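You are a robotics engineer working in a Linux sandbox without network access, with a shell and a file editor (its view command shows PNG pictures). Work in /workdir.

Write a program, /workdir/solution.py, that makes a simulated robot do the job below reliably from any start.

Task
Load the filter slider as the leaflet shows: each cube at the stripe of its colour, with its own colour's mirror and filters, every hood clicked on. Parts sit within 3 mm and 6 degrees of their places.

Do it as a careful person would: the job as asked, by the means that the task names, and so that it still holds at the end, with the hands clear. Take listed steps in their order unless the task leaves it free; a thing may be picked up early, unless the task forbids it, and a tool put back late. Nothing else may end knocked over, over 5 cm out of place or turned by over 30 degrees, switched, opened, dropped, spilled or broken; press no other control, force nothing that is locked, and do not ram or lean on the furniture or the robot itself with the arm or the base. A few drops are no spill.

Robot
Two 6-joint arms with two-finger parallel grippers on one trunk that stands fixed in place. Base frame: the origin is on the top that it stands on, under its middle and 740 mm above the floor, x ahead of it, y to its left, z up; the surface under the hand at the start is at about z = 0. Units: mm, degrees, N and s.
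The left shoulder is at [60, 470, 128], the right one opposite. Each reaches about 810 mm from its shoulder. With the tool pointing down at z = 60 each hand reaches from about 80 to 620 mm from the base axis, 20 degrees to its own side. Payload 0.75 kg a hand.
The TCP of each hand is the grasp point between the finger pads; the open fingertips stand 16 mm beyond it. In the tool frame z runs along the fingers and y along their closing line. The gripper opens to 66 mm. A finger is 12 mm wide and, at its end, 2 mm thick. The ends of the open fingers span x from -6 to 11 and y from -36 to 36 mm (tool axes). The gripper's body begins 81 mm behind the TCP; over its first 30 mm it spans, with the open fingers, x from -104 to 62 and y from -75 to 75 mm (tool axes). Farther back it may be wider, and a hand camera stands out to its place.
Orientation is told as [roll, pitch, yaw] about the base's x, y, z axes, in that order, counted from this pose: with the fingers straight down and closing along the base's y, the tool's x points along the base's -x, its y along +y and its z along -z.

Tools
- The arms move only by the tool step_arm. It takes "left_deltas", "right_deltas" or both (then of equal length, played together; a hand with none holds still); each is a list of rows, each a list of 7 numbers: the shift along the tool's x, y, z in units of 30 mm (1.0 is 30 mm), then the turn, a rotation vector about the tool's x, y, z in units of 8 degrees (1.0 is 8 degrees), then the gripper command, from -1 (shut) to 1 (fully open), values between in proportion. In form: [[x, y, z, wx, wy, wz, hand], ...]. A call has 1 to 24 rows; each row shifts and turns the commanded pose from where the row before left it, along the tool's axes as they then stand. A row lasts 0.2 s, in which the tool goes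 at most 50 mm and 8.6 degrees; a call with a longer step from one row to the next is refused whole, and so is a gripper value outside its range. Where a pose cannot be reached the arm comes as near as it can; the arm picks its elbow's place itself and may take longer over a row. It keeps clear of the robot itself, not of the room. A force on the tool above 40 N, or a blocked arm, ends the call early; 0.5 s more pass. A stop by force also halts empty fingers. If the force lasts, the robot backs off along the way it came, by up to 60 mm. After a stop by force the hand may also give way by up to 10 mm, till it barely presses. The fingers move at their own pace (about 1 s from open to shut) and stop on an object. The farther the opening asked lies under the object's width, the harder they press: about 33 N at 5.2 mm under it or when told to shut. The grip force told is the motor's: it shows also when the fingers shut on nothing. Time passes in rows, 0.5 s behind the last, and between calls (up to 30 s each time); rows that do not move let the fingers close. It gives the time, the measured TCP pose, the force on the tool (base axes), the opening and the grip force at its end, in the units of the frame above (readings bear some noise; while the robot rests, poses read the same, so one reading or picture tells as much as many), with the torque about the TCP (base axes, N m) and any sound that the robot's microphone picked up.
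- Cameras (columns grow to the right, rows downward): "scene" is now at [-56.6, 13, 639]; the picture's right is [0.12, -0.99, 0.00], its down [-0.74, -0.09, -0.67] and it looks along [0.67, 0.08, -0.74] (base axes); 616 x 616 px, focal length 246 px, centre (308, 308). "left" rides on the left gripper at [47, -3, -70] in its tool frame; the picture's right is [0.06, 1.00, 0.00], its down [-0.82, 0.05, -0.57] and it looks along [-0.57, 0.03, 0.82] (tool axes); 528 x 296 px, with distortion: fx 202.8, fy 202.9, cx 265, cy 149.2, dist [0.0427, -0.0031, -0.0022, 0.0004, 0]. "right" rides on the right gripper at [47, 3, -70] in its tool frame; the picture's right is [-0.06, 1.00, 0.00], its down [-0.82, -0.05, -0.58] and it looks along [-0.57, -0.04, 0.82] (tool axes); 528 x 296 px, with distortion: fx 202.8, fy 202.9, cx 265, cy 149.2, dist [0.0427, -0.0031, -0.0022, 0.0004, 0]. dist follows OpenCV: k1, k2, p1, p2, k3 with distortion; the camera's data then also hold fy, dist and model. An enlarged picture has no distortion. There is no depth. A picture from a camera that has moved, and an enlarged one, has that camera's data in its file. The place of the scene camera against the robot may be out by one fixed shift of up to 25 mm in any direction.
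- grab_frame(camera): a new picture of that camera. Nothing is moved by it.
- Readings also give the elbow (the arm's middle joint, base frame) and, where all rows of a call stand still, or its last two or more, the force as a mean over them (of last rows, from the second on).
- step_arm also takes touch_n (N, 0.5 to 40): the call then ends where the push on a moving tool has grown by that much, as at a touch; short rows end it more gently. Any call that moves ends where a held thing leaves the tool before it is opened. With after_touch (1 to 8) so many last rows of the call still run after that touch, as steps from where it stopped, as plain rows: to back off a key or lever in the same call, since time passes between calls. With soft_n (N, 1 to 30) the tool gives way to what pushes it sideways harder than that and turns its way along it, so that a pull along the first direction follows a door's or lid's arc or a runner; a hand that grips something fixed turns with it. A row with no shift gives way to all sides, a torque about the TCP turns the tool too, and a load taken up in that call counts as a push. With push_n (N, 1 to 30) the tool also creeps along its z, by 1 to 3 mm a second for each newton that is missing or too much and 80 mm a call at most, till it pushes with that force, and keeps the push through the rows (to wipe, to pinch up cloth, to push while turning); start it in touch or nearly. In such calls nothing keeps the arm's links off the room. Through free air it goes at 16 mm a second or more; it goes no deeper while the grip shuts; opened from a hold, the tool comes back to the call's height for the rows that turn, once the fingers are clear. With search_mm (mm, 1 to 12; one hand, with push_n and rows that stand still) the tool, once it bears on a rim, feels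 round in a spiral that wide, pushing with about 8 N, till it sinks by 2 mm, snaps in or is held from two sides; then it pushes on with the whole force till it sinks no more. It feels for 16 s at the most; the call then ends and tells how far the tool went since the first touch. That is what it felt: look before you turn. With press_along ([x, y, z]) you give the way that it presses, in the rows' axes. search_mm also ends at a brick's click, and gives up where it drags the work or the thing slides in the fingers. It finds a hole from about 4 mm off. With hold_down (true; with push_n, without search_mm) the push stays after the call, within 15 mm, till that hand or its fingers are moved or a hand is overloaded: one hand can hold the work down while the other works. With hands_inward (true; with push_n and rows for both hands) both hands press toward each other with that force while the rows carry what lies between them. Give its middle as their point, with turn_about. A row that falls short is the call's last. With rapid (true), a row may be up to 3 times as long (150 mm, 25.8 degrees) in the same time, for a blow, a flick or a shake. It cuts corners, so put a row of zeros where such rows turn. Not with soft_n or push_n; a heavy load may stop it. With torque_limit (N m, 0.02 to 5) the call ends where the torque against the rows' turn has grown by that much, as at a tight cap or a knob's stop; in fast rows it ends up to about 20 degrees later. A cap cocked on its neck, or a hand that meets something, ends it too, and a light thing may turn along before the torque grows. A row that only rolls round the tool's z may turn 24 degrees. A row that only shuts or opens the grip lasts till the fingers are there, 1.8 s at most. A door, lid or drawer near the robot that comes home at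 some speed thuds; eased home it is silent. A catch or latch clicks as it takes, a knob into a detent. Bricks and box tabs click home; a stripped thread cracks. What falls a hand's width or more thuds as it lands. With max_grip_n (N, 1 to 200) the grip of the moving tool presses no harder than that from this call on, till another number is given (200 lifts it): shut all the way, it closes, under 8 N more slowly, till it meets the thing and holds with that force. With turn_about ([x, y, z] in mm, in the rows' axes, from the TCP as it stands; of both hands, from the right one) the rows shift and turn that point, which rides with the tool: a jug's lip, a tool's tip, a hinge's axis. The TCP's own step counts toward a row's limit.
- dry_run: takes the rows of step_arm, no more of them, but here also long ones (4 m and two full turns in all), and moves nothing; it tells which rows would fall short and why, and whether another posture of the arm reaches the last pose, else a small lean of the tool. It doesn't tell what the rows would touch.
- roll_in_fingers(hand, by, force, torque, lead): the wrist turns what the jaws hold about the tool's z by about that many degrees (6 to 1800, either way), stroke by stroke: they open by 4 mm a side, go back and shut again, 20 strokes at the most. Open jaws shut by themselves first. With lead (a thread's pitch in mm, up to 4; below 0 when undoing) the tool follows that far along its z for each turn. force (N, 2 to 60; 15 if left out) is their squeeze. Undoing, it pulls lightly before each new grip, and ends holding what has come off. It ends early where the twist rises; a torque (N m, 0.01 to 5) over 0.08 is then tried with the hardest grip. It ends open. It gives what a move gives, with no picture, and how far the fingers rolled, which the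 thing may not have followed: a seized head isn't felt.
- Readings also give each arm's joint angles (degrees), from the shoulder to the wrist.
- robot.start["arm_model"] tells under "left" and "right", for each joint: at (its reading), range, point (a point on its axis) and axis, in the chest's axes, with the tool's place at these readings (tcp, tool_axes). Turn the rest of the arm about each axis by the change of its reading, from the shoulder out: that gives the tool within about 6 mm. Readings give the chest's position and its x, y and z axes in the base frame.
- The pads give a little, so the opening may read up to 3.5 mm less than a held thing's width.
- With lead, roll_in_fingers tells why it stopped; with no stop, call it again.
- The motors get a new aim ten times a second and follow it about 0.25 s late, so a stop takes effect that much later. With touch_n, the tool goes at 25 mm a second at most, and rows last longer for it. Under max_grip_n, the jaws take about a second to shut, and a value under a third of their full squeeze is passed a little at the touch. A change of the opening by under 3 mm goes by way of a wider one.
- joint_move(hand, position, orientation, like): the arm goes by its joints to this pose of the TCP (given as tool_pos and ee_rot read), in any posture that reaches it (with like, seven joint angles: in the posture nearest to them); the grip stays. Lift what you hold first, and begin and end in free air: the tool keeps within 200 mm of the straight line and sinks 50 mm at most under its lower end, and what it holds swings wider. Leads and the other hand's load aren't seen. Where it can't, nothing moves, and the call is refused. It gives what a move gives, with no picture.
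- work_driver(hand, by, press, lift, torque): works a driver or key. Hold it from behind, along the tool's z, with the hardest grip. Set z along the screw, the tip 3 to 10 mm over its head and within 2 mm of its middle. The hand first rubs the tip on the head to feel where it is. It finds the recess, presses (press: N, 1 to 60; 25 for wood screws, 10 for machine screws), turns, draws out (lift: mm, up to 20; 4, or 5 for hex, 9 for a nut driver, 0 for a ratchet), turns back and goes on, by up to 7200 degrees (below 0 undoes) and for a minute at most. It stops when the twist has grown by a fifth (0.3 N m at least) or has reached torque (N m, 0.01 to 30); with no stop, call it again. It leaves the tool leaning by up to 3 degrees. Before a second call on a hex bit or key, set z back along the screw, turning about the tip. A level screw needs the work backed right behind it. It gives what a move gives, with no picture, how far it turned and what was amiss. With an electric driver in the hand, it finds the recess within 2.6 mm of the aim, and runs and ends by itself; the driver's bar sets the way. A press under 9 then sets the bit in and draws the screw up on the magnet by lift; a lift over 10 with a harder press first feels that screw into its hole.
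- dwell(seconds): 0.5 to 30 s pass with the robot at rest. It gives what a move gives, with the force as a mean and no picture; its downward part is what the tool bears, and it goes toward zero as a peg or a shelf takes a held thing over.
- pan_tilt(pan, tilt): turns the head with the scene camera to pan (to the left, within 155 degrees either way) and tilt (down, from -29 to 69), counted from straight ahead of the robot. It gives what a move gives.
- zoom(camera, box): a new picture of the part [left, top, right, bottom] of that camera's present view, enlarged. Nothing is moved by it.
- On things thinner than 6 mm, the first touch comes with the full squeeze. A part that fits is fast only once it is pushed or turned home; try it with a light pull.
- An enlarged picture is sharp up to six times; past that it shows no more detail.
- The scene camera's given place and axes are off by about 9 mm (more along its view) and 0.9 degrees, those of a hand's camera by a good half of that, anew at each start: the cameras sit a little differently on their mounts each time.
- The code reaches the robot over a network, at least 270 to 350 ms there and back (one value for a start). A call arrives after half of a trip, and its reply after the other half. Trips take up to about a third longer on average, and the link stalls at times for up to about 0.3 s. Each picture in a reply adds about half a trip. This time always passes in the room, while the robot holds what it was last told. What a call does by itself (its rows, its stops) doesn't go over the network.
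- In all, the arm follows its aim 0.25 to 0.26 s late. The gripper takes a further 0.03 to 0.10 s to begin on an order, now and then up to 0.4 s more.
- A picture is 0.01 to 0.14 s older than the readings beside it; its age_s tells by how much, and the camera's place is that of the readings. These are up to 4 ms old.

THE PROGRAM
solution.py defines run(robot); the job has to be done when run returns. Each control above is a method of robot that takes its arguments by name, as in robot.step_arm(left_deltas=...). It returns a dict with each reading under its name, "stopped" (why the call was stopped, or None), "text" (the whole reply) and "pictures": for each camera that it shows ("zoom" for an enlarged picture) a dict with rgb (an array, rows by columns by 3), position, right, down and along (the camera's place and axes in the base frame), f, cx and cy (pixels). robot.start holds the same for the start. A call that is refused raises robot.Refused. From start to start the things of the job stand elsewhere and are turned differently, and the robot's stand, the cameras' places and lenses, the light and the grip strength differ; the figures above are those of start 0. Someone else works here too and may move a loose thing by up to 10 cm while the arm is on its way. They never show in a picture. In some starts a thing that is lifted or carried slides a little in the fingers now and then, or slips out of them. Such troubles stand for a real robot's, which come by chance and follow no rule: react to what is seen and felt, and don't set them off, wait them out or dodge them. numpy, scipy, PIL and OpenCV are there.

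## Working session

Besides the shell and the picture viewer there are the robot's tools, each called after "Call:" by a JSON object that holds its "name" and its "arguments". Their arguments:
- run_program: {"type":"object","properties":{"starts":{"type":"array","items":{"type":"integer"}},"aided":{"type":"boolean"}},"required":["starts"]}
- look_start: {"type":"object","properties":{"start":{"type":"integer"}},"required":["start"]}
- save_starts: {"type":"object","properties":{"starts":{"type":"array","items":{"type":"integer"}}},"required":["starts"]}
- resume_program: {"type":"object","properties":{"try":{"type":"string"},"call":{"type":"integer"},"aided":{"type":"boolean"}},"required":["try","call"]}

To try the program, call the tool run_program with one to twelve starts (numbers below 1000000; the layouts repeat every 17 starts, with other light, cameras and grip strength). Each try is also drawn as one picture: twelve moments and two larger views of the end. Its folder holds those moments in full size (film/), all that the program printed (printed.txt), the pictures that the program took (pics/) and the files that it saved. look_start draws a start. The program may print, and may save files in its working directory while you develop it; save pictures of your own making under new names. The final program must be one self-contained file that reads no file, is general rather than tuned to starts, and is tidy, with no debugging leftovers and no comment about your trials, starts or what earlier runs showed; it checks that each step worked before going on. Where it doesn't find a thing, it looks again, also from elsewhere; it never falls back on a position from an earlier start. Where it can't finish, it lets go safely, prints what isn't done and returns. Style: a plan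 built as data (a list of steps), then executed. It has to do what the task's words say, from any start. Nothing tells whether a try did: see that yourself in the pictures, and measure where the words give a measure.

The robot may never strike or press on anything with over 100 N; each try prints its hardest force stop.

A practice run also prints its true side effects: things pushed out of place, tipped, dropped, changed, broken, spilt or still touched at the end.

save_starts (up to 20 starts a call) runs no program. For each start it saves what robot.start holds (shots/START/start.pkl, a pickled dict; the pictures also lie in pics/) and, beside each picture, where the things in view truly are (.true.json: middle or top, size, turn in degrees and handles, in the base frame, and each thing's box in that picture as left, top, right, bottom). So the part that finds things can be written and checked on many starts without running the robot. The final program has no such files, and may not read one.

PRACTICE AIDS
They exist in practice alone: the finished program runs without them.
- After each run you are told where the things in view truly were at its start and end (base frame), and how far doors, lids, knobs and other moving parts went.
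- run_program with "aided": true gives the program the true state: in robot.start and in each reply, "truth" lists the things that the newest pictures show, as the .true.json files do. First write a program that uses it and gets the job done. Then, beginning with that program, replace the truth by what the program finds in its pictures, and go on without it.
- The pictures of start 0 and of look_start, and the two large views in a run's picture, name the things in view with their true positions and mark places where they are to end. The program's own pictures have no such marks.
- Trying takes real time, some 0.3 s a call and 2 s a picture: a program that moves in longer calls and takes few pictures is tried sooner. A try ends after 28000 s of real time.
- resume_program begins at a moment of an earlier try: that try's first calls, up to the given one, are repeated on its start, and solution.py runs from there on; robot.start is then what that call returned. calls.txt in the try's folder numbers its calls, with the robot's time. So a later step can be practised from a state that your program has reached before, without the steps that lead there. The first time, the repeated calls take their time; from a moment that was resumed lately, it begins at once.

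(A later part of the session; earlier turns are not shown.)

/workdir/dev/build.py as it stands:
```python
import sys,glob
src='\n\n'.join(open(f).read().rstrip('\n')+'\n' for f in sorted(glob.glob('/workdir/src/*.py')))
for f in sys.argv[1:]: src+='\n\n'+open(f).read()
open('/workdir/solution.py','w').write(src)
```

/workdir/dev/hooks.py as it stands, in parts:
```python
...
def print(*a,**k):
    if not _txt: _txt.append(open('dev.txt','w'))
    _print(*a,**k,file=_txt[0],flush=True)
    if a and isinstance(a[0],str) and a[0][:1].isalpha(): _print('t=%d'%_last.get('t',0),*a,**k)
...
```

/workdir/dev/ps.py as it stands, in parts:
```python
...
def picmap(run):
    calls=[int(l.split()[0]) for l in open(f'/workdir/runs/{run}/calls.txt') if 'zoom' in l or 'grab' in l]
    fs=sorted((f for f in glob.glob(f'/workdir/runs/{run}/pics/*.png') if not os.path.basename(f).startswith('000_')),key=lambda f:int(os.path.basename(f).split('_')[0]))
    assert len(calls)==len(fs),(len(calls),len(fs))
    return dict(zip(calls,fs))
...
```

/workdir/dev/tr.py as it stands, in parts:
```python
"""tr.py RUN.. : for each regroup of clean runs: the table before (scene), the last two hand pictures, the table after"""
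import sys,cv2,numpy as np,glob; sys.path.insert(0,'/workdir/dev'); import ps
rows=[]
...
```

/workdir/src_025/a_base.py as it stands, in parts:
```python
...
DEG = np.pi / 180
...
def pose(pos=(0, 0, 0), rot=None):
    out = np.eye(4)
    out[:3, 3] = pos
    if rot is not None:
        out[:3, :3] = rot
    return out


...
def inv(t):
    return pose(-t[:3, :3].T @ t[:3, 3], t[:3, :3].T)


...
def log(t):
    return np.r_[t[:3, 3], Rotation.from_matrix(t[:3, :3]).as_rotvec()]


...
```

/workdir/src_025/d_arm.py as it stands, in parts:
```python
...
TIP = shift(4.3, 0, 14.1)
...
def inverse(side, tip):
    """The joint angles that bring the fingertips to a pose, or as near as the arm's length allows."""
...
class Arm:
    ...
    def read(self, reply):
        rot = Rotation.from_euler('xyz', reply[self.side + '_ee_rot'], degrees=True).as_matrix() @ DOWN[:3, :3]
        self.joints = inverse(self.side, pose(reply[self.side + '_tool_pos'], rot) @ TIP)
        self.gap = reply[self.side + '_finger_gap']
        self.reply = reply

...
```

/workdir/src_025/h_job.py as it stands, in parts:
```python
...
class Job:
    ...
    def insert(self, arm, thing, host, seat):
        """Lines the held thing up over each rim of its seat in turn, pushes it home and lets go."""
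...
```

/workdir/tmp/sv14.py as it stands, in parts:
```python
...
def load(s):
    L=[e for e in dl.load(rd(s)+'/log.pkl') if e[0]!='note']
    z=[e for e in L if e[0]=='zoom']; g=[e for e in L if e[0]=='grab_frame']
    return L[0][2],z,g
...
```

```bash
cd /workdir && cat src/c_fit.py
```

```text
# ---------------------------------------------------------------- fitting shapes to pictures

class Picture:
    """An undistorted picture; `eye` is the camera's pose in the frame in which bodies are fitted.

    Where `heeded` is set, only edges on its non-zero pixels count.
    """

    def __init__(self, data, eye=None):
        self.rgb = data['rgb']
        self.f = float(data['f'])
        self.centre = np.array([data['cx'], data['cy']], float) - 0.5
        self.told = pose(data['position'], Rotation.from_matrix(
            np.column_stack([data['right'], data['down'], data['along']])).as_matrix())
        self.eye = np.eye(4) if eye is None else eye
        self.size = np.array(self.rgb.shape[1::-1])
        self.heeded = None
        self._blurred = {}

    def blurred(self, sigma):
        if sigma not in self._blurred:
            self._blurred[sigma] = cv2.GaussianBlur(self.rgb.astype(np.float32), (0, 0), sigma)
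        return self._blurred[sigma]

    def project(self, local):
        return self.centre + self.f * local[..., :2] / np.maximum(local[..., 2:], 1.0)

    def pixels(self, points):
        return self.project(apply(inv(self.eye), points))

    def inside(self, uv, margin=0.0):
        return ((uv >= margin) & (uv <= self.size - 1 - margin)).all(-1)

    def part(self, points):
        """The part of the picture that shows these points."""
        uv = self.pixels(points)
        low = np.clip(uv.min(0), 0, self.size - 16).astype(int)
        high = np.clip(uv.max(0), low + 16, self.size).astype(int)
        part = copy.copy(self)
        part.rgb, part.size, part.centre = self.rgb[low[1]:high[1], low[0]:high[0]], high - low, self.centre - low
        part._blurred = {}
        return part

    def colours(self, points):
        """The colours at points in space; those outside the picture come out white."""
        uv = self.pixels(points).astype(np.float32).reshape(-1, points.shape[-2], 2)
        return cv2.remap(self.rgb, uv, None, cv2.INTER_LINEAR, borderValue=(255,) * 3).reshape(points.shape) + 0.0


class Body:
    """A shape whose pose relative to its parent is sought near `guess`, within `sigma`."""

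    def __init__(self, shape, guess, sigma=None, parent=None, matched=True, margin=0.8):
        self.shape, self.guess, self.sigma, self.parent = shape, guess, sigma, parent
        self.matched = matched and shape is not None
        self.margin = margin
        self.local = guess.copy()
        self.seen = self.found = 0.0

    @property
    def pose(self):
        return self.local if self.parent is None else self.parent.pose @ self.local

    @property
    def share(self):
        """The part of its visible edges that the picture confirms."""
        return self.found / max(self.seen, 1.0)

    @property
    def merit(self):
        return self.found - 0.3 * self.seen

    def beats(self, other):
        """Whether the picture speaks clearly more for this body than for another."""
        return self.found > 1.15 * other.found and self.share > other.share + 0.08

    def chain(self):
        return [self] + (self.parent.chain() if self.parent else [])


def likeliest(bodies):
    return max(bodies, key=lambda body: body.merit)


def hidden(points, eye, bodies, owner=None):
    """Which points are covered, seen from `eye`, by the solids of the bodies."""
    out = np.zeros(len(points), bool)
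    for body in bodies:
        if body.shape is None:
            continue
        back = inv(body.pose)
        start, ends = apply(back, eye), apply(back, points)
        grown = -0.12 if body is owner else body.margin
        for planes in body.shape.solids:
            at_eye = planes[:, :3] @ start + planes[:, 3] - grown
            slope = ends @ planes[:, :3].T + planes[:, 3] - grown - at_eye
            cross = -at_eye / np.where(np.abs(slope) < 1e-9, 1e-9, slope)
            enter = np.where(slope < 0, cross, 0.0).max(1)
            leave = np.where(slope >= 0, cross, 1.0).min(1)
            out |= np.maximum(enter, 0.0) < np.minimum(leave, 1.0)
    return out


def edge_samples(picture, body, bodies, where=None):
    """The visible edge points of a body: index, place in the camera, pixel, normal and dark side."""
    shape = body.shape
    where = body.pose if where is None else where
    to_camera = inv(picture.eye) @ where
    local = apply(to_camera, shape.points)
    uv = picture.project(local)
    index = np.flatnonzero((local[:, 2] > 20) & picture.inside(uv, 3))
    kept, body.local = body.local, (where if body.parent is None else inv(body.parent.pose) @ where)
    index = index[~hidden(apply(where, shape.points[index]), picture.eye[:3, 3], bodies, body)]
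    body.local = kept
    local, uv = local[index], uv[index]
    along = picture.project(local + shape.tangents[index] @ to_camera[:3, :3].T) - uv
    length = np.linalg.norm(along, axis=1)
    normal = along[:, ::-1] * (1, -1) / np.maximum(length, 1e-6)[:, None]
    inward = picture.project(local + shape.darker[index] @ to_camera[:3, :3].T) - uv
    depth, sided, mm = (inward * normal).sum(1), shape.darker[index].any(1), local[:, 2] / picture.f
    keep = (length * mm > 0.12) & (~sided | (np.abs(depth) * length * mm ** 2 > 0.3))
    return index[keep], local[keep], uv[keep], normal[keep], (np.sign(depth) * sided)[keep]


def edge_slope(plain, rise, side):
    """The change of colour or, where a dark side is given, mainly the fall in brightness toward it."""
    return np.where(side == 0, plain, np.maximum(-rise * side, 0.2 * plain))


def seek_edges(picture, uv, normal, side, reach):
    """Offset along each normal to the likeliest edge within `reach` pixels, and trust in it."""
    step = 1.0 if reach <= 10 else 2.0 if reach <= 22 else 4.0
    half = int(np.ceil(max(reach, 2.5) / step))
    offsets = np.arange(-half - 2, half + 3) * step
    image = picture.blurred(0.7 * step)
    line = uv[:, None] + offsets[:, None] * normal[:, None]
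    across = normal[:, None, ::-1] * (1, -1)
    profile = sum(cv2.remap(image, (line + k * step * across).astype(np.float32), None, cv2.INTER_LINEAR,
                            borderMode=cv2.BORDER_REPLICATE) for k in (-1.5, 0.0, 1.5)) / 3
    level = profile.mean((1, 2))[:, None]
    slope = (profile[:, 2:] - profile[:, :-2]) / 2
    strength = edge_slope(np.sqrt((slope ** 2).mean(-1)), slope.mean(-1), side[:, None]) / (level + 25.0)
    left, mid, right = strength[:, :-2], strength[:, 1:-1], strength[:, 2:]
    peak = (mid >= left) & (mid > right) & (mid > 0.012)
    if picture.heeded is not None:
        peak &= cv2.remap(picture.heeded, line[:, 2:-2].astype(np.float32), None, cv2.INTER_NEAREST) > 0
    trust = mid / (mid + 0.035)
    score = peak * trust * np.exp(-0.5 * (offsets[2:-2] / (0.6 * half * step)) ** 2)
    rows, best = np.arange(len(uv)), score.argmax(1)
    left, mid, right = left[rows, best], mid[rows, best], right[rows, best]
    fine = 0.5 * (left - right) / np.minimum(left - 2 * mid + right, -1e-9)
    return offsets[2:-2][best] + step * np.clip(fine, -0.5, 0.5), trust[rows, best] * peak[rows, best]


def match(pictures, bodies, free, reach):
    """Edge residuals in pixels, their derivatives by the free bodies' twists, weights and scales."""
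    blocks = []
    for body in bodies:
        body.seen = body.found = 0.0
        for picture in pictures if body.matched else ():
            index, local, uv, normal, side = edge_samples(picture, body, bodies)
            if not len(index):
                continue
            per_mm = picture.f / np.median(local[:, 2])
            offset, trust = seek_edges(picture, uv, normal, side, reach * per_mm)
            pull = np.c_[normal, -(normal * local[:, :2]).sum(1) / local[:, 2]] * (picture.f / local[:, 2:])
            jacobian = np.zeros((len(index), 6 * len(free)))
            for link in body.chain():
                if link in free:
                    frame = inv(picture.eye) @ link.pose
                    force = pull @ frame[:3, :3]
                    k = 6 * free.index(link)
                    jacobian[:, k:k + 6] = np.c_[force, np.cross(apply(inv(frame), local), force)]
            weight = body.shape.weights[index]
            body.seen += weight.sum()
            body.found += weight[(trust > 0.25) & (np.abs(offset) < max(1.1, 0.25 * per_mm))].sum()
            blocks.append((offset, jacobian, trust * weight, np.full(len(index), max(0.6, 0.3 * reach * per_mm))))
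    return [np.concatenate(column) for column in zip(*blocks)] if blocks else None


def fit(pictures, bodies, reaches=(3.0, 2.0, 1.2, 0.7, 0.5, 0.4)):
    """Moves the bodies onto the pictures' edges, looking for them within shrinking reaches (mm)."""
    free = [body for body in bodies if body.sigma is not None]
    prior = np.concatenate([body.sigma for body in free]) ** -2.0
    for reach in reaches:
        found = match(pictures, bodies, free, reach)
        if found is None:
            return
        offset, jacobian, weight, scale = found
        drift = np.concatenate([log(inv(body.guess) @ body.local) for body in free])
        step = np.zeros(len(prior))
        for softness in (2.0, 1.4, 1.0, 1.0):
            robust = weight / (1 + ((offset - jacobian @ step) / (softness * scale)) ** 2) ** 2 / (2 * scale) ** 2
            normal = jacobian.T @ (jacobian * robust[:, None]) + np.diag(prior)
            step = np.linalg.solve(normal, jacobian.T @ (robust * offset) - prior * drift)
        for k, body in enumerate(free):
            body.local = body.local @ exp(step[6 * k:6 * k + 6])
    match(pictures, bodies, [], reaches[-1])


def response_maps(picture, tolerance):
    """For 16 directions, how clear an edge lies within `tolerance` pixels: signed maps, then plain ones."""
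    scale = min(1.0, 1.5 / tolerance)
    image = cv2.resize(picture.blurred(0.7), None, fx=scale, fy=scale, interpolation=cv2.INTER_AREA)
    dx, dy = (cv2.Sobel(image, cv2.CV_32F, *order) / 8 for order in ((1, 0), (0, 1)))
    level = cv2.blur(image.mean(2), (5, 5))
    xx, xy, yy = (np.einsum('ijk,ijk->ij', a, b) / 3 for a, b in ((dx, dx), (dx, dy), (dy, dy)))
    gx, gy = dx.mean(2), dy.mean(2)
    heed = 1.0 if picture.heeded is None else cv2.resize(picture.heeded, level.shape[::-1])
    maps = np.zeros((32, level.shape[0] + 2, level.shape[1] + 2), np.uint8)
    for layer, (side, k) in zip(maps, itertools.product((1, 0), range(16))):
        c, s = float(np.cos(k * np.pi / 8)), float(np.sin(k * np.pi / 8))
        plain = np.sqrt(np.abs(c * c * xx + 2 * c * s * xy + s * s * yy))
        slope = edge_slope(plain, c * gx + s * gy, np.float32(side))
        value = heed * slope / (slope + 0.05 * (level + 25)) * np.minimum(slope * slope / (xx + yy + 1e-6), 1) ** 3
        layer[1:-1, 1:-1] = 175 * cv2.dilate(value, np.ones((3, 3), np.uint8)) + 75 * value
    return maps, scale


def disc(radius, step):
    ticks = np.arange(-int(radius / step), int(radius / step) + 1) * step
    return np.array([(x, y, 0.0) for x in ticks for y in ticks if np.hypot(x, y) <= radius + step / 2])


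def steps_within(limit, step):
    return np.arange(-int(limit / step), int(limit / step) + 1) * step


def rater(picture, body, bodies, moves, step):
    """A function that tells, for a variant of a body's pose, how well its edges show after each of the moves."""
    start = body.pose
    per_mm = picture.f / max(apply(inv(picture.eye), start[:3, 3])[2], 30.0)
    maps, scale = response_maps(picture, max(0.6 * step * per_mm, 1.0))
    shifts = (moves @ (inv(picture.eye) @ start)[:3, :3].T).astype(np.float32)
    middle = ((picture.centre + 0.5) * scale + 1).astype(np.float32)

    def rate(variant):
        index, local, _, normal, side = edge_samples(picture, body, bodies, start @ variant)
        if len(index) < 12:
            return np.zeros(len(moves))
        some = slice(None, None, max(1, len(index) // 100))
        facing = normal[some] * np.where(side[some] == 0, 1, side[some])[:, None]
        layer = np.rint(np.arctan2(facing[:, 1], facing[:, 0]) * 8 / np.pi).astype(int) % 16 + 16 * (side[some] == 0)
        x, y, z = (local[some, k].astype(np.float32) + shifts[:, k, None] for k in range(3))
        zoom = np.float32(picture.f * scale) / np.maximum(z, 1)
        column = np.clip(x * zoom + middle[0], 0, maps.shape[2] - 1).astype(int)
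        row = np.clip(y * zoom + middle[1], 0, maps.shape[1] - 1).astype(int)
        weight = body.shape.weights[index[some]]
        return maps.take((layer * maps.shape[1] + row) * maps.shape[2] + column) @ weight / weight.sum()
    return rate


def sweep(pictures, body, bodies, moves, variants, step, count):
    """The best few poses of a body among all its variants, each shifted by all the moves (in its own axes)."""
    raters, rated = [rater(picture, body, bodies, moves, step) for picture in pictures], []
    for variant in variants:
        score = sum(rate(variant) for rate in raters)
        rated += [(score[k], pose(moves[k]) @ variant) for k in np.argsort(-score)[:8] if score[k] > 0]
    best, apart = [], spread(2.2 * step, 2.2 * step, 4 * step, 15, 15, 15)
    for _, move in sorted(rated, key=lambda item: -item[0]):
        if len(best) < count and all(norm(log(inv(other) @ move) / apart) > 1 for other in best):
            best.append(move)
    return best


def locate(picture, body, bodies, moves, variants, step=2.0, count=4):
    """Searches for a body round its present pose and leaves all bodies at the best fit."""
    before, origin = [other.local for other in bodies], body.local
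    best = (-np.inf, body.guess, [(local, 0.0, 0.0) for local in before])
    for move in sweep([picture], body, bodies, moves, variants, step, count):
        for other, local in zip(bodies, before):
            other.local = local
        body.guess = body.local = origin @ move
        fit([picture], bodies, (1.5 * step, step, 0.6 * step, 0.4 * step, 0.6, 0.4))
        merit = sum(other.merit for other in bodies if body in other.chain())
        if merit > best[0]:
            best = (merit, body.guess, [(other.local, other.seen, other.found) for other in bodies])
    body.guess = best[1]
    for other, state in zip(bodies, best[2]):
        other.local, other.seen, other.found = state
```

```bash
cd /workdir && echo "PLAN = PLAN[:3]" > dev/exp9.py && python dev/build.py dev/hooks.py dev/exp9.py && tail -5 solution.py
```

```text
_Robot=_dl.Recorder
def run(robot): _run0(_Robot(robot))


PLAN = PLAN[:3]
```

Call:
{"name": "run_program", "arguments": {"starts": [332,335,336], "aided": true}}

```text
start 332: the program ran to its end; ended at 259 s after 128 calls; force stops 0; side effects: none; picture: runs/027_start332/film.png
truly, at the start (base frame, mm): filter slider middle [305.0, 80.0, 13.0], turned -1.0 degrees; filter cube middle [315.0, -271.0, 18.0], turned -15.0 degrees; mirror middle [171.0, 313.0, 27.0], turned -97.0 degrees; narrow filter middle [211.0, 247.0, 27.0], turned -97.0 degrees; wide filter middle [219.0, 306.0, 27.0], turned -97.0 degrees; filter cube middle [329.0, -449.0, 18.0], turned 33.0 degrees; mirror middle [259.0, 241.0, 27.0], turned -97.0 degrees; narrow filter middle [178.0, 372.0, 27.0], turned -97.0 degrees; wide filter middle [274.0, 360.0, 27.0], turned -97.0 degrees; filter cube middle [402.0, -33.0, 18.0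], turned -157.0 degrees; mirror middle [226.0, 366.0, 27.0], turned -97.0 degrees; narrow filter middle [266.0, 300.0, 27.0], turned -97.0 degrees; wide filter middle [163.0, 253.0, 27.0], turned -97.0 degrees; light hood middle [299.0, -63.0, 19.0], turned 8.0 degrees; light hood middle [458.0, -207.0, 19.0], turned 55.0 degrees; light hood middle [497.0, -348.0, 19.0], turned -114.0 degrees
truly, at the end (base frame, mm): filter slider middle [305.0, 80.0, 13.0], turned -1.0 degrees; filter cube middle [215.0, 87.0, 27.0], turned -1.0 degrees; mirror middle [171.0, 313.0, 27.0], turned -97.0 degrees; narrow filter middle [211.0, 247.0, 27.0], turned -97.0 degrees; wide filter middle [219.0, 306.0, 27.0], turned -97.0 degrees; filter cube middle [292.0, 87.0, 27.0], turned -1.0 degrees; mirror middle [259.0, 241.0, 27.0], turned -97.0 degrees; narrow filter middle [178.0, 372.0, 27.0], turned -97.0 degrees; wide filter middle [274.0, 360.0, 27.0], turned -97.0 degrees; filter cube middle [371.0, 86.0, 27.0], turned 0.0 degrees; mirror middle [226.0, 366.0, 27.0], turned -97.0 degrees; narrow filter middle [266.0, 300.0, 27.0], turned -97.0 degrees; wide filter middle [163.0, 253.0, 27.0], turned -97.0 degrees; light hood middle [299.0, -63.0, 19.0], turned 8.0 degrees; light hood middle [458.0, -207.0, 19.0], turned 55.0 degrees; light hood middle [497.0, -348.0, 19.0], turned -114.0 degrees
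t=258 The slider is loaded.

start 335: the program ran to its end; ended at 320 s after 161 calls; force stops 0; side effects: none; picture: runs/027_start335/film.png
truly, at the start (base frame, mm): filter slider middle [285.0, 84.0, 13.0], turned 117.0 degrees; filter cube middle [372.0, -259.0, 18.0], turned 0.0 degrees; mirror middle [397.0, 372.0, 27.0], turned -76.0 degrees; narrow filter middle [458.0, 326.0, 27.0], turned -76.0 degrees; wide filter middle [443.0, 384.0, 27.0], turned -76.0 degrees; filter cube middle [252.0, -357.0, 18.0], turned 81.0 degrees; mirror middle [505.0, 338.0, 27.0], turned -76.0 degrees; narrow filter middle [382.0, 431.0, 27.0], turned -76.0 degrees; wide filter middle [475.0, 454.0, 27.0], turned -76.0 degrees; filter cube middle [278.0, -138.0, 18.0], turned -173.0 degrees; mirror middle [428.0, 442.0, 27.0], turned -76.0 degrees; narrow filter middle [490.0, 396.0, 27.0], turned -76.0 degrees; wide filter middle [412.0, 314.0, 27.0], turned -76.0 degrees; light hood middle [473.0, -88.0, 19.0], turned 108.0 degrees; light hood middle [379.0, -169.0, 19.0], turned 8.0 degrees; light hood middle [436.0, -368.0, 19.0], turned 19.0 degrees
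truly, at the end (base frame, mm): filter slider middle [285.0, 84.0, 13.0], turned 117.0 degrees; filter cube middle [322.0, 0.0, 27.0], turned 117.0 degrees; mirror middle [397.0, 372.0, 27.0], turned -76.0 degrees; narrow filter middle [458.0, 326.0, 27.0], turned -76.0 degrees; wide filter middle [443.0, 384.0, 27.0], turned -76.0 degrees; filter cube middle [286.0, 70.0, 27.0], turned 117.0 degrees; mirror middle [505.0, 338.0, 27.0], turned -76.0 degrees; narrow filter middle [382.0, 431.0, 27.0], turned -76.0 degrees; wide filter middle [475.0, 454.0, 27.0], turned -76.0 degrees; filter cube middle [250.0, 139.0, 27.0], turned 117.0 degrees; mirror middle [428.0, 442.0, 27.0], turned -76.0 degrees; narrow filter middle [490.0, 396.0, 27.0], turned -76.0 degrees; wide filter middle [412.0, 314.0, 27.0], turned -76.0 degrees; light hood middle [473.0, -88.0, 19.0], turned 108.0 degrees; light hood middle [379.0, -169.0, 19.0], turned 8.0 degrees; light hood middle [436.0, -368.0, 19.0], turned 19.0 degrees
t=319 The slider is loaded.

start 336: the program ran to its end; ended at 383 s after 190 calls; force stops 0; side effects: none; picture: runs/027_start336/film.png
truly, at the start (base frame, mm): filter slider middle [318.0, 117.0, 13.0], turned -81.0 degrees; filter cube middle [422.0, -206.0, 18.0], turned -91.0 degrees; mirror middle [385.0, 368.0, 27.0], turned -71.0 degrees; narrow filter middle [450.0, 327.0, 27.0], turned -71.0 degrees; wide filter middle [430.0, 384.0, 27.0], turned -71.0 degrees; filter cube middle [213.0, -364.0, 18.0], turned 27.0 degrees; mirror middle [495.0, 343.0, 27.0], turned -71.0 degrees; narrow filter middle [365.0, 425.0, 27.0], turned -71.0 degrees; wide filter middle [455.0, 457.0, 27.0], turned -71.0 degrees;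 filter cube middle [289.0, -101.0, 18.0], turned -145.0 degrees; mirror middle [410.0, 441.0, 27.0], turned -71.0 degrees; narrow filter middle [475.0, 400.0, 27.0], turned -71.0 degrees; wide filter middle [404.0, 312.0, 27.0], turned -71.0 degrees; light hood middle [450.0, 54.0, 19.0], turned -46.0 degrees; light hood middle [537.0, -225.0, 19.0], turned 57.0 degrees; light hood middle [444.0, -388.0, 19.0], turned -53.0 degrees
truly, at the end (base frame, mm): filter slider middle [318.0, 117.0, 13.0], turned -81.0 degrees; filter cube middle [309.0, 208.0, 27.0], turned -80.0 degrees; mirror middle [385.0, 368.0, 27.0], turned -71.0 degrees; narrow filter middle [450.0, 327.0, 27.0], turned -71.0 degrees; wide filter middle [430.0, 384.0, 27.0], turned -71.0 degrees; filter cube middle [322.0, 131.0, 27.0], turned -80.0 degrees; mirror middle [495.0, 343.0, 27.0], turned -71.0 degrees; narrow filter middle [365.0, 425.0, 27.0], turned -71.0 degrees; wide filter middle [455.0, 457.0, 27.0], turned -71.0 degrees; filter cube middle [334.0, 54.0, 27.0], turned -80.0 degrees; mirror middle [410.0, 441.0, 27.0], turned -71.0 degrees; narrow filter middle [475.0, 400.0, 27.0], turned -71.0 degrees; wide filter middle [404.0, 312.0, 27.0], turned -71.0 degrees; light hood middle [450.0, 54.0, 19.0], turned -46.0 degrees; light hood middle [537.0, -225.0, 19.0], turned 57.0 degrees; light hood middle [444.0, -388.0, 19.0], turned -53.0 degrees
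t=61 red cube: the red cube does not show where it was expected
t=382 The slider is loaded.
```

```bash
cd /workdir && cp tmp/final_025.py solution.py; for s in 332 335 336; do echo == $s; grep -E "> (do|insert|regroup|take)|lower miss|not go|see slider" runs/027_start$s/dev.txt | cut -c1-150 | head -70; done
```

```text
== 332
  > do cube red t=16
  > take left red cube P[ 0.   0.  14.4  0.   0.3 -1. ] w 56 t=16
  > insert left red cube slider  t=74
      5 see slider 133/161 354/425 t 86 gap 55.2 F [6.1, -8.7, -3.8]
      6 see slider 77/78 376/425 t 89 gap 55.2 F [1.3, -2.9, 1.8]
       lower miss [-0.05 -1.12 -0.24 -0.14 -0.09  0.16] t 92 gap 55.2 F [2.4, -4.2, 2.0]
      7 see slider 64/67 356/425 t 94 gap 55.2 F [-1.1, -0.6, 1.0]
       lower miss [ 0.85 -0.28  4.21 -0.11 -0.14 -0.02] t 98 gap 55.2 F [-1.9, 2.8, 6.9]
      8 see slider 43/46 353/414 t 98 gap 55.2 F [-1.9, 2.8, 6.9]
       lower miss [ 0.22 -1.17 -1.4  -0.14 -0.08  0.11] t 100 gap 55.2 F [4.0, -6.1, -7.2]
      9 see slider 64/67 352/425 t 103 gap 55.2 F [0.5, -1.5, -6.9]
       lower miss [ 0.37 -0.06  1.62 -0.07  0.16  0.18] t 106 gap 55.2 F [-0.2, -0.4, 3.0]
      10 see slider 48/49 339/408 t 106 gap 55.2 F [-0.2, -0.4, 3.0]
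       lower miss [ 0.26  0.14  0.2   0.25 -0.01  0.17] t 109 gap 55.2 F [-5.7, 9.1, 0.9]
  > do cube green t=119
  > take right green cube P[ 0.   0.  13.7  0.   0.1 -1. ] w 56 t=119
  > insert right green cube slider  t=144
      16 see slider 395/415 330/408 t 156 gap 55.4 F [-4.5, -10.0, -2.1]
      17 see slider 238/243 331/408 t 159 gap 55.4 F [-7.4, -15.8, -2.8]
       lower miss [ 0.6  -0.2  -0.24 -0.1  -0.18 -0.13] t 162 gap 55.4 F [-2.1, -4.1, 1.3]
      18 see slider 182/187 321/408 t 162 gap 55.4 F [-2.1, -4.1, 1.3]
       lower miss [-0.15  0.07  0.34  0.25 -0.11  0.18] t 166 gap 55.4 F [6.6, 14.8, 9.6]
      19 see slider 127/152 316/393 t 166 gap 55.4 F [6.6, 14.8, 9.6]
       lower miss [ 0.16  0.78  0.47  0.18  0.19 -0.  ] t 168 gap 55.4 F [-0.7, -2.5, 1.7]
  > do cube blue t=185
  > take right blue cube P[ 0.   0.  13.7  0.   0.1 -1. ] w 56 t=185
  > insert right blue cube slider  t=209
      25 see slider 494/571 304/424 t 218 gap 55.5 F [-5.1, -17.5, -2.9]
      26 see slider 151/186 336/424 t 222 gap 55.5 F [-0.3, -0.8, 2.1]
       lower miss [ 1.44 -0.91 -2.25 -0.47 -0.01 -0.04] t 225 gap 55.5 F [5.7, 19.3, -1.4]
      27 see slider 103/135 339/424 t 229 gap 55.5 F [1.8, 7.4, -5.5]
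      28 see slider 117/141 352/424 t 231 gap 55.5 F [4.0, 14.2, -5.3]
       lower miss [ 0.21 -0.86  2.73 -0.26  0.01 -0.17] t 235 gap 55.5 F [1.5, 4.9, 6.3]
      29 see slider 67/92 325/410 t 235 gap 55.5 F [1.5, 4.9, 6.3]
       lower miss [-0.84 -0.47  3.23  0.1   0.04 -0.13] t 237 gap 55.5 F [-0.5, 0.9, -3.6]
== 335
  > do cube red t=17
  > take right red cube P[ 0.  0. 13. -0. -0. -1.] w 56 t=17
       lower miss [ 1.84 -0.54  0.2  -0.11  0.07 -0.38] t 90 gap 55.4 F [1.5, 2.7, 2.4]
       lower miss [-0.22  0.01  0.9  -0.02 -0.22  0.33] t 92 gap 55.4 F [-1.0, -4.0, 2.8]
  > take left red cube P[ 0.  0. 13. -0.  0. -1.] w 56 t=97
  > insert left red cube slider  t=132
      9 see slider 211/243 378/406 t 138 gap 55.4 F [6.1, -10.8, -2.8]
      10 see slider 74/78 370/406 t 141 gap 55.4 F [0.3, -1.3, 2.6]
       lower miss [ 0.71 -0.21  1.81 -0.16 -0.1  -0.  ] t 144 gap 55.4 F [0.1, 0.1, 2.9]
      11 see slider 50/50 374/406 t 146 gap 55.4 F [1.2, 0.2, 0.8]
       lower miss [-0.13  0.06  0.9  -0.1  -0.19  0.03] t 149 gap 55.4 F [-0.8, 3.0, 4.7]
      12 see slider 56/61 352/393 t 149 gap 55.4 F [-0.8, 3.0, 4.7]
       lower miss [-0.08  0.1   0.74 -0.09 -0.19  0.04] t 152 gap 55.4 F [1.5, -2.6, -4.2]
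  > do cube green t=162
  > take right green cube P[ 0.   0.  13.7  0.1 -0.  -1. ] w 56 t=162
  > insert right green cube slider  t=194
      18 see slider 97/98 303/355 t 205 gap 55.7 F [-6.6, -11.2, -2.5]
      19 see slider 27/27 307/355 t 207 gap 55.7 F [3.3, 7.1, 2.3]
       lower miss [ 1.35 -0.79  2.49 -0.27 -0.1   0.29] t 210 gap 55.7 F [1.9, 3.9, 2.8]
      20 see slider 48/50 294/355 t 211 gap 55.7 F [2.0, 3.9, 2.3]
       lower miss [-0.59  0.04  0.8  -0.09 -0.09  0.1 ] t 215 gap 55.7 F [2.0, 5.1, -3.9]
      21 see slider 40/43 290/355 t 215 gap 55.7 F [2.0, 5.1, -3.9]
       lower miss [ 0.12 -0.28  1.52 -0.06 -0.09 -0.17] t 217 gap 55.7 F [-10.0, -19.6, -2.9]
  > do cube blue t=231
  > take right blue cube P[ 0.  0. 13.  0.  0. -1.] w 56 t=231
  > insert right blue cube slider  t=255
      27 see slider 532/643 344/407 t 266 gap 55.3 F [-9.0, -15.6, -4.4]
      28 see slider 55/71 317/407 t 269 gap 55.3 F [2.7, 3.5, 2.0]
       lower miss [-0.53 -0.32 -0.31 -0.13 -0.18 -0.08] t 272 gap 55.3 F [1.9, 3.8, 2.2]
      29 see slider 41/50 315/407 t 272 gap 55.3 F [1.9, 3.8, 2.2]
      30 see slider 60/60 320/407 t 280 gap 55.3 F [2.4, 5.8, 1.2]
       lower miss [ 1.24 -1.41  6.12 -0.27 -0.32  0.49] t 284 gap 55.3 F [1.2, 1.5, 7.7]
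      31 see slider 58/64 315/407 t 284 gap 55.3 F [1.2, 1.5, 7.7]
       lower miss [-0.96 -0.08 -1.03  0.15  0.08  0.08] t 286 gap 55.3 F [0.7, 0.7, -8.4]
      32 see slider 43/44 321/407 t 288 gap 55.3 F [4.1, 6.2, -6.0]
      33 see slider 50/53 315/407 t 295 gap 55.3 F [-2.2, -2.5, 0.6]
       lower miss [ 0.54 -1.    1.35  0.01 -0.09 -0.03] t 298 gap 55.3 F [-0.1, -1.8, 4.8]
      34 see slider 46/51 309/392 t 298 gap 55.3 F [-0.1, -1.8, 4.8]
       lower miss [-0.64 -0.5   1.02  0.19 -0.09 -0.05] t 300 gap 55.3 F [-0.5, -0.9, 5.7]
== 336
  > do cube red t=17
  > take right red cube P[ 0.   0.  14.4 -0.3  0.  -1. ] w 56 t=17
  > regroup cube red t=61
  > take right red cube P[ 0.   0.  14.4  0.   0.3 -1. ] w 56 t=70
  > insert right red cube slider  t=103
      7 see slider 124/125 364/408 t 110 gap 55.4 F [-7.1, -13.9, -2.7]
      8 see slider 32/32 370/408 t 113 gap 55.4 F [-8.5, -19.7, -4.3]
       lower miss [ 0.02 -1.09 -1.63 -0.    0.03 -0.02] t 116 gap 55.4 F [3.5, 7.5, 0.9]
      9 see slider 31/45 375/408 t 120 gap 55.4 F [0.5, -2.3, -6.7]
       lower miss [-0.06 -0.4   0.33  0.16 -0.04  0.53] t 124 gap 55.4 F [4.7, 11.4, 8.6]
      10 see slider 33/41 354/392 t 124 gap 55.4 F [4.7, 11.4, 8.6]
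       lower miss [0.05 0.47 0.19 0.1  0.2  0.06] t 126 gap 55.4 F [6.5, 15.5, -2.0]
  > do cube green t=136
  > take right green cube P[ 0.  0. 13.  0.  0. -1.] w 56 t=136
       lower miss [-0.8   0.1  -1.01  0.04  0.15  0.15] t 176 gap 55.1 F [-1.6, -4.4, 1.2]
       lower miss [-0.46  1.04  3.2  -0.06  0.05  0.06] t 178 gap 55.1 F [0.5, -0.9, 6.4]
  > take left green cube P[ 0.  0. 13.  0.  0. -1.] w 56 t=183
  > insert left green cube slider  t=212
      20 see slider 164/209 371/396 t 223 gap 55.3 F [1.5, -2.7, 3.2]
      21 see slider 132/133 360/396 t 226 gap 55.3 F [1.9, -2.3, 2.2]
       lower miss [-0.03 -0.94 -1.8  -0.21  0.2   0.08] t 229 gap 55.3 F [0.1, 0.6, 0.2]
      22 see slider 68/71 350/396 t 233 gap 55.3 F [3.5, -6.2, -6.0]
       lower miss [ 2.78  0.95  6.56  0.33 -0.9   0.03] t 237 gap 55.3 F [-0.8, 0.9, 8.1]
      23 see slider 79/82 326/384 t 237 gap 55.3 F [-0.8, 0.9, 8.1]
       lower miss [-0.1  -0.25  0.12  0.05 -0.2   0.19] t 239 gap 55.3 F [-6.0, 9.1, -2.7]
      24 see slider 63/64 342/395 t 239 gap 55.3 F [-6.0, 9.1, -2.7]
       lower miss [ 1.14  0.6   2.21  0.18 -0.38 -0.11] t 243 gap 55.3 F [-5.6, 8.6, -0.7]
      25 see slider 48/52 302/380 t 243 gap 55.3 F [-5.6, 8.6, -0.7]
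       lower miss [-0.18  0.46  1.16  0.04 -0.11  0.03] t 245 gap 55.3 F [-8.3, 11.4, -1.5]
  > do cube blue t=255
  > take right blue cube P[ 0.  0. 13.  0.  0. -1.] w 56 t=255
       lower miss [-0.18  0.59  0.18  0.13 -0.04 -0.2 ] t 300 gap 55.5 F [-1.1, -2.2, 0.7]
       lower miss [ 0.2   1.02  3.86  0.22 -0.02  0.22] t 303 gap 55.5 F [-1.1, -1.1, 8.2]
  > take left blue cube P[ 0.  0. 13.  0.  0. -1.] w 56 t=307
  > insert left blue cube slider  t=337
      35 see slider 526/646 367/408 t 349 gap 55.4 F [1.9, -2.2, 2.7]
      36 see slider 56/63 365/408 t 352 gap 55.4 F [1.2, -1.9, 2.4]
       lower miss [ 0.31 -0.59  0.55 -0.03 -0.18  0.34] t 355 gap 55.4 F [1.1, -1.6, 2.3]
      37 see slider 113/116 365/408 t 355 gap 55.4 F [1.1, -1.6, 2.3]
      38 see slider 55/60 367/408 t 357 gap 55.4 F [0.5, -2.0, 0.9]
       lower miss [-0.01  0.01  0.99  0.08 -0.03  0.07] t 361 gap 55.4 F [-1.5, 1.8, 8.5]
      39 see slider 52/52 343/393 t 361 gap 55.4 F [-1.5, 1.8, 8.5]
       lower miss [-0.1  -0.17  0.83  0.04 -0.09  0.29] t 363 gap 55.4 F [-4.1, 4.7, 0.7]
```

```bash
cd /workdir && cat > tmp/seq.py <<'EOF'
import sys,cv2,json,numpy as np; sys.path.insert(0,'/workdir/dev'); import ps
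run,a,b=sys.argv[1],int(sys.argv[2]),int(sys.argv[3]); m=ps.picmap(run); ims=[]
for c in sorted(m):
    if a<=c<=b:
        im=cv2.imread(m[c])
        if im.shape[0]==im.shape[1]: continue
        j=json.load(open(m[c][:-4]+'.json')); im=np.clip(255*(im/255.)**.7,0,255).astype(np.uint8); im=cv2.resize(im,(396,222),interpolation=cv2.INTER_AREA)
        for col,w in (((0,0,0),3),((255,255,255),1)): cv2.putText(im,'%d %s'%(c,j['position']),(4,214),0,.5,col,w,cv2.LINE_AA)
        ims.append(im)
while len(ims)%4: ims.append(ims[0]*0)
cv2.imwrite('/workdir/tmp/%s.png'%sys.argv[4],np.vstack([np.hstack(ims[k:k+4]) for k in range(0,len(ims),4)]))
EOF
python tmp/seq.py 026_start335 80 170 a; python tmp/seq.py 026_start336 38 130 b
```

```text
(no output)
```

View /workdir/tmp/a.png

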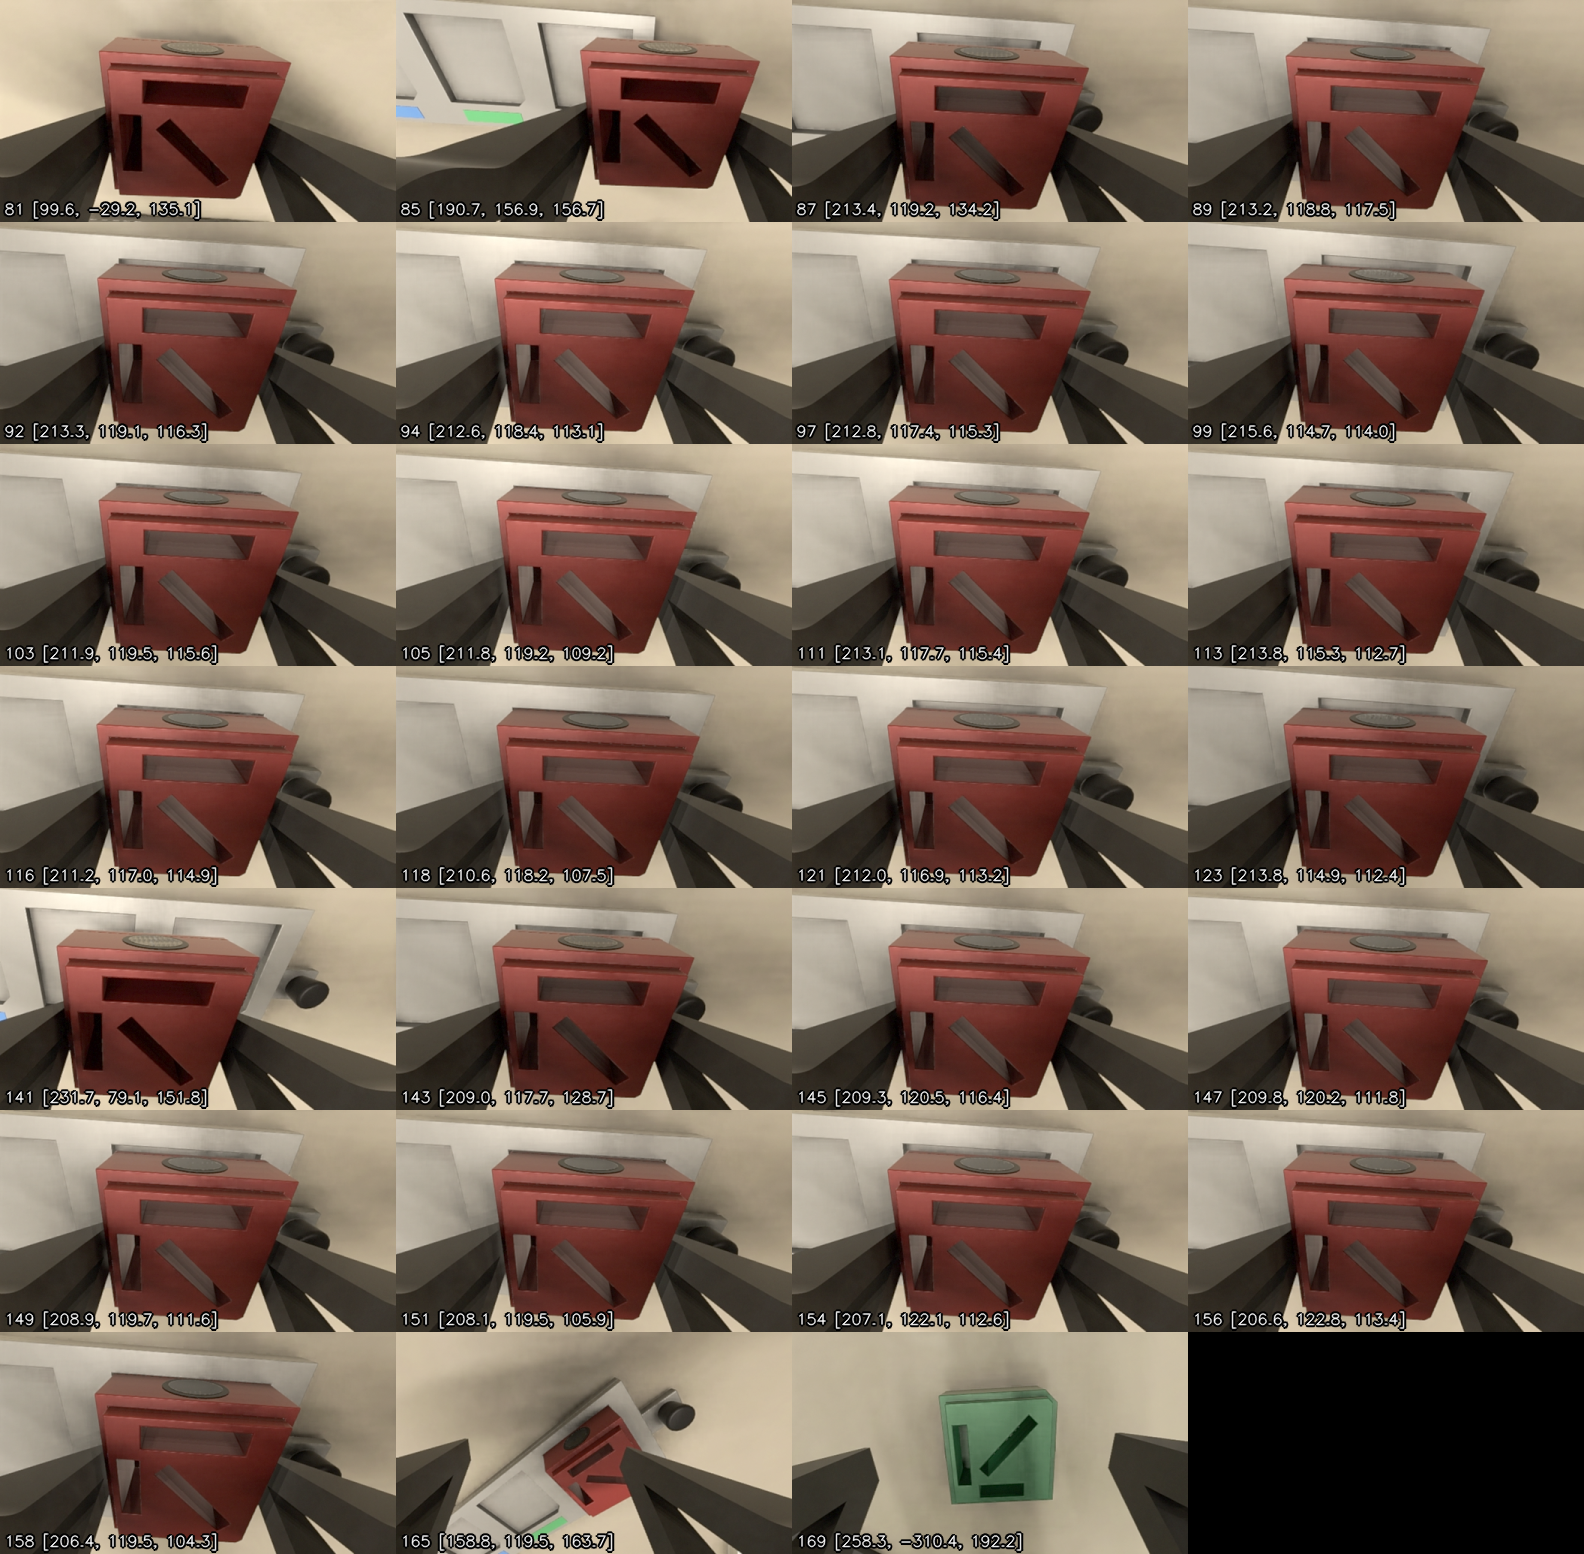

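```bash
cd /workdir && cat > tmp/seq2.py <<'EOF'
exec(open('/workdir/tmp/sv.py').read())
import json,ps
np.set_printoptions(precision=2)
run,side,a,b=sys.argv[1],sys.argv[2],int(sys.argv[3]),int(sys.argv[4]); m=ps.picmap(run)
s=1 if side=='left' else -1
mount=pose((47,-3*s,-70),Rotation.from_matrix(np.column_stack([(0.06*s,1,0),(-0.82,0.05*s,-0.575),(-0.57,0.035*s,0.82)])).as_matrix())
T={}
for c in sorted(m):
    if a<=c<=b:
        j=json.load(open(m[c][:-4]+'.json'))
        if j['position'][2]>500: continue
        T[c]=pose(j['position'],Rotation.from_matrix(np.column_stack([j['right'],j['down'],j['along']])).as_matrix())@inv(mount)@TIP
L=T[max(T)]; print(L[:3,3],inverse(side,L))
for c,t in T.items():
    e=log(inv(L)@t); print(c,t[:3,3]-L[:3,3],e[3:]/DEG,inverse(side,t)-inverse(side,L))
EOF
python tmp/seq2.py 026_start335 left 85 158; python tmp/seq.py 026_start332 85 175 a
```

```text
[246.48 140.37  21.46] [-60.79  12.7  112.36   2.09  52.6  -90.  ]
85 [-21.59  36.42  49.57] [-1.2   3.84 -0.31] [  2.27 -11.11   4.24  -4.6    8.24   4.46]
87 [ 1.01 -1.85 26.9 ] [-1.04  4.09 -0.  ] [ 2.3  -1.65 -3.6  -4.94  6.49  5.05]
89 [ 1.09 -2.03 10.36] [-0.94  3.84 -0.31] [ 2.17 -0.08 -2.22 -4.76  3.4   4.62]
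92 [ 1.56 -1.89  9.27] [-0.86  3.69 -0.01] [ 2.15  0.01 -2.11 -4.58  3.12  4.82]
94 [ 1.46 -2.26  6.39] [-0.91  3.23  0.1 ] [ 1.85  0.36 -2.   -4.03  2.67  4.32]
97 [ 1.9  -2.68  8.83] [-1.38  2.93  0.52] [ 1.68  0.47 -2.74 -3.6   3.75  4.31]
99 [ 5.83 -6.28  7.8 ] [-0.01  2.49 -0.46] [ 1.71  0.55 -2.6  -3.19  2.12  3.16]
103 [ 0.24 -0.84  8.76] [-1.2   3.43 -0.05] [ 1.91 -0.   -1.98 -4.24  3.32  4.33]
105 [ 0.66 -1.86  2.4 ] [-0.61  3.35 -0.05] [ 1.85  0.49 -1.26 -4.22  1.51  4.32]
111 [ 2.02 -2.91  8.73] [-0.94  3.18  0.12] [ 1.84  0.27 -2.39 -3.95  3.18  4.28]
113 [ 3.98 -6.64  6.27] [0.25 2.85 0.13] [ 1.65  0.49 -2.13 -3.65  1.49  3.97]
116 [ 0.61 -2.07  8.81] [-1.61  2.39 -0.04] [ 1.26  0.38 -2.61 -2.94  3.89  2.94]
118 [ 0.68 -1.45  1.55] [-1.26  2.19  0.4 ] [ 1.21  0.86 -1.68 -2.73  2.13  3.24]
121 [ 3.21 -2.94  7.7 ] [-0.96  1.59  0.76] [ 1.09  0.43 -2.44 -2.    3.    3.05]
123 [ 5.33 -5.28  6.97] [-0.15  1.46 -0.26] [ 1.14  0.5  -2.37 -1.9   2.02  2.03]
141 [ 21.35 -40.63  45.65] [-1.33  2.47  0.35] [  1.08   4.25 -16.42  -2.96  13.57   3.04]
143 [-1.55 -1.41 22.61] [-1.88  2.41  0.6 ] [ 1.03 -1.08 -3.55 -2.91  6.57  3.31]
145 [-0.75  1.33 10.51] [-1.45  2.11  0.1 ] [ 1.18 -0.48 -1.73 -2.61  3.69  2.83]
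147 [0.18 0.4  5.94] [-1.15  2.07  0.54] [ 1.22  0.04 -1.45 -2.58  2.6   3.3 ]
149 [0.57 0.42 6.45] [-0.75  1.1  -0.04] [ 0.73 -0.26 -1.12 -1.41  2.13  1.55]
151 [ 0.78 -0.93  0.93] [0.12 0.87 0.24] [ 0.54  0.03 -0.26 -1.13  0.11  1.47]
154 [-0.01  2.29  7.88] [-0.23  0.55  0.36] [ 0.49 -1.02 -0.31 -0.73  1.56  1.31]
156 [-0.59  2.89  8.62] [-0.4   0.64  0.76] [ 0.5  -1.12 -0.34 -0.84  1.85  1.8 ]
158 [0. 0. 0.] [0. 0. 0.] [0. 0. 0. 0. 0. 0.]
```

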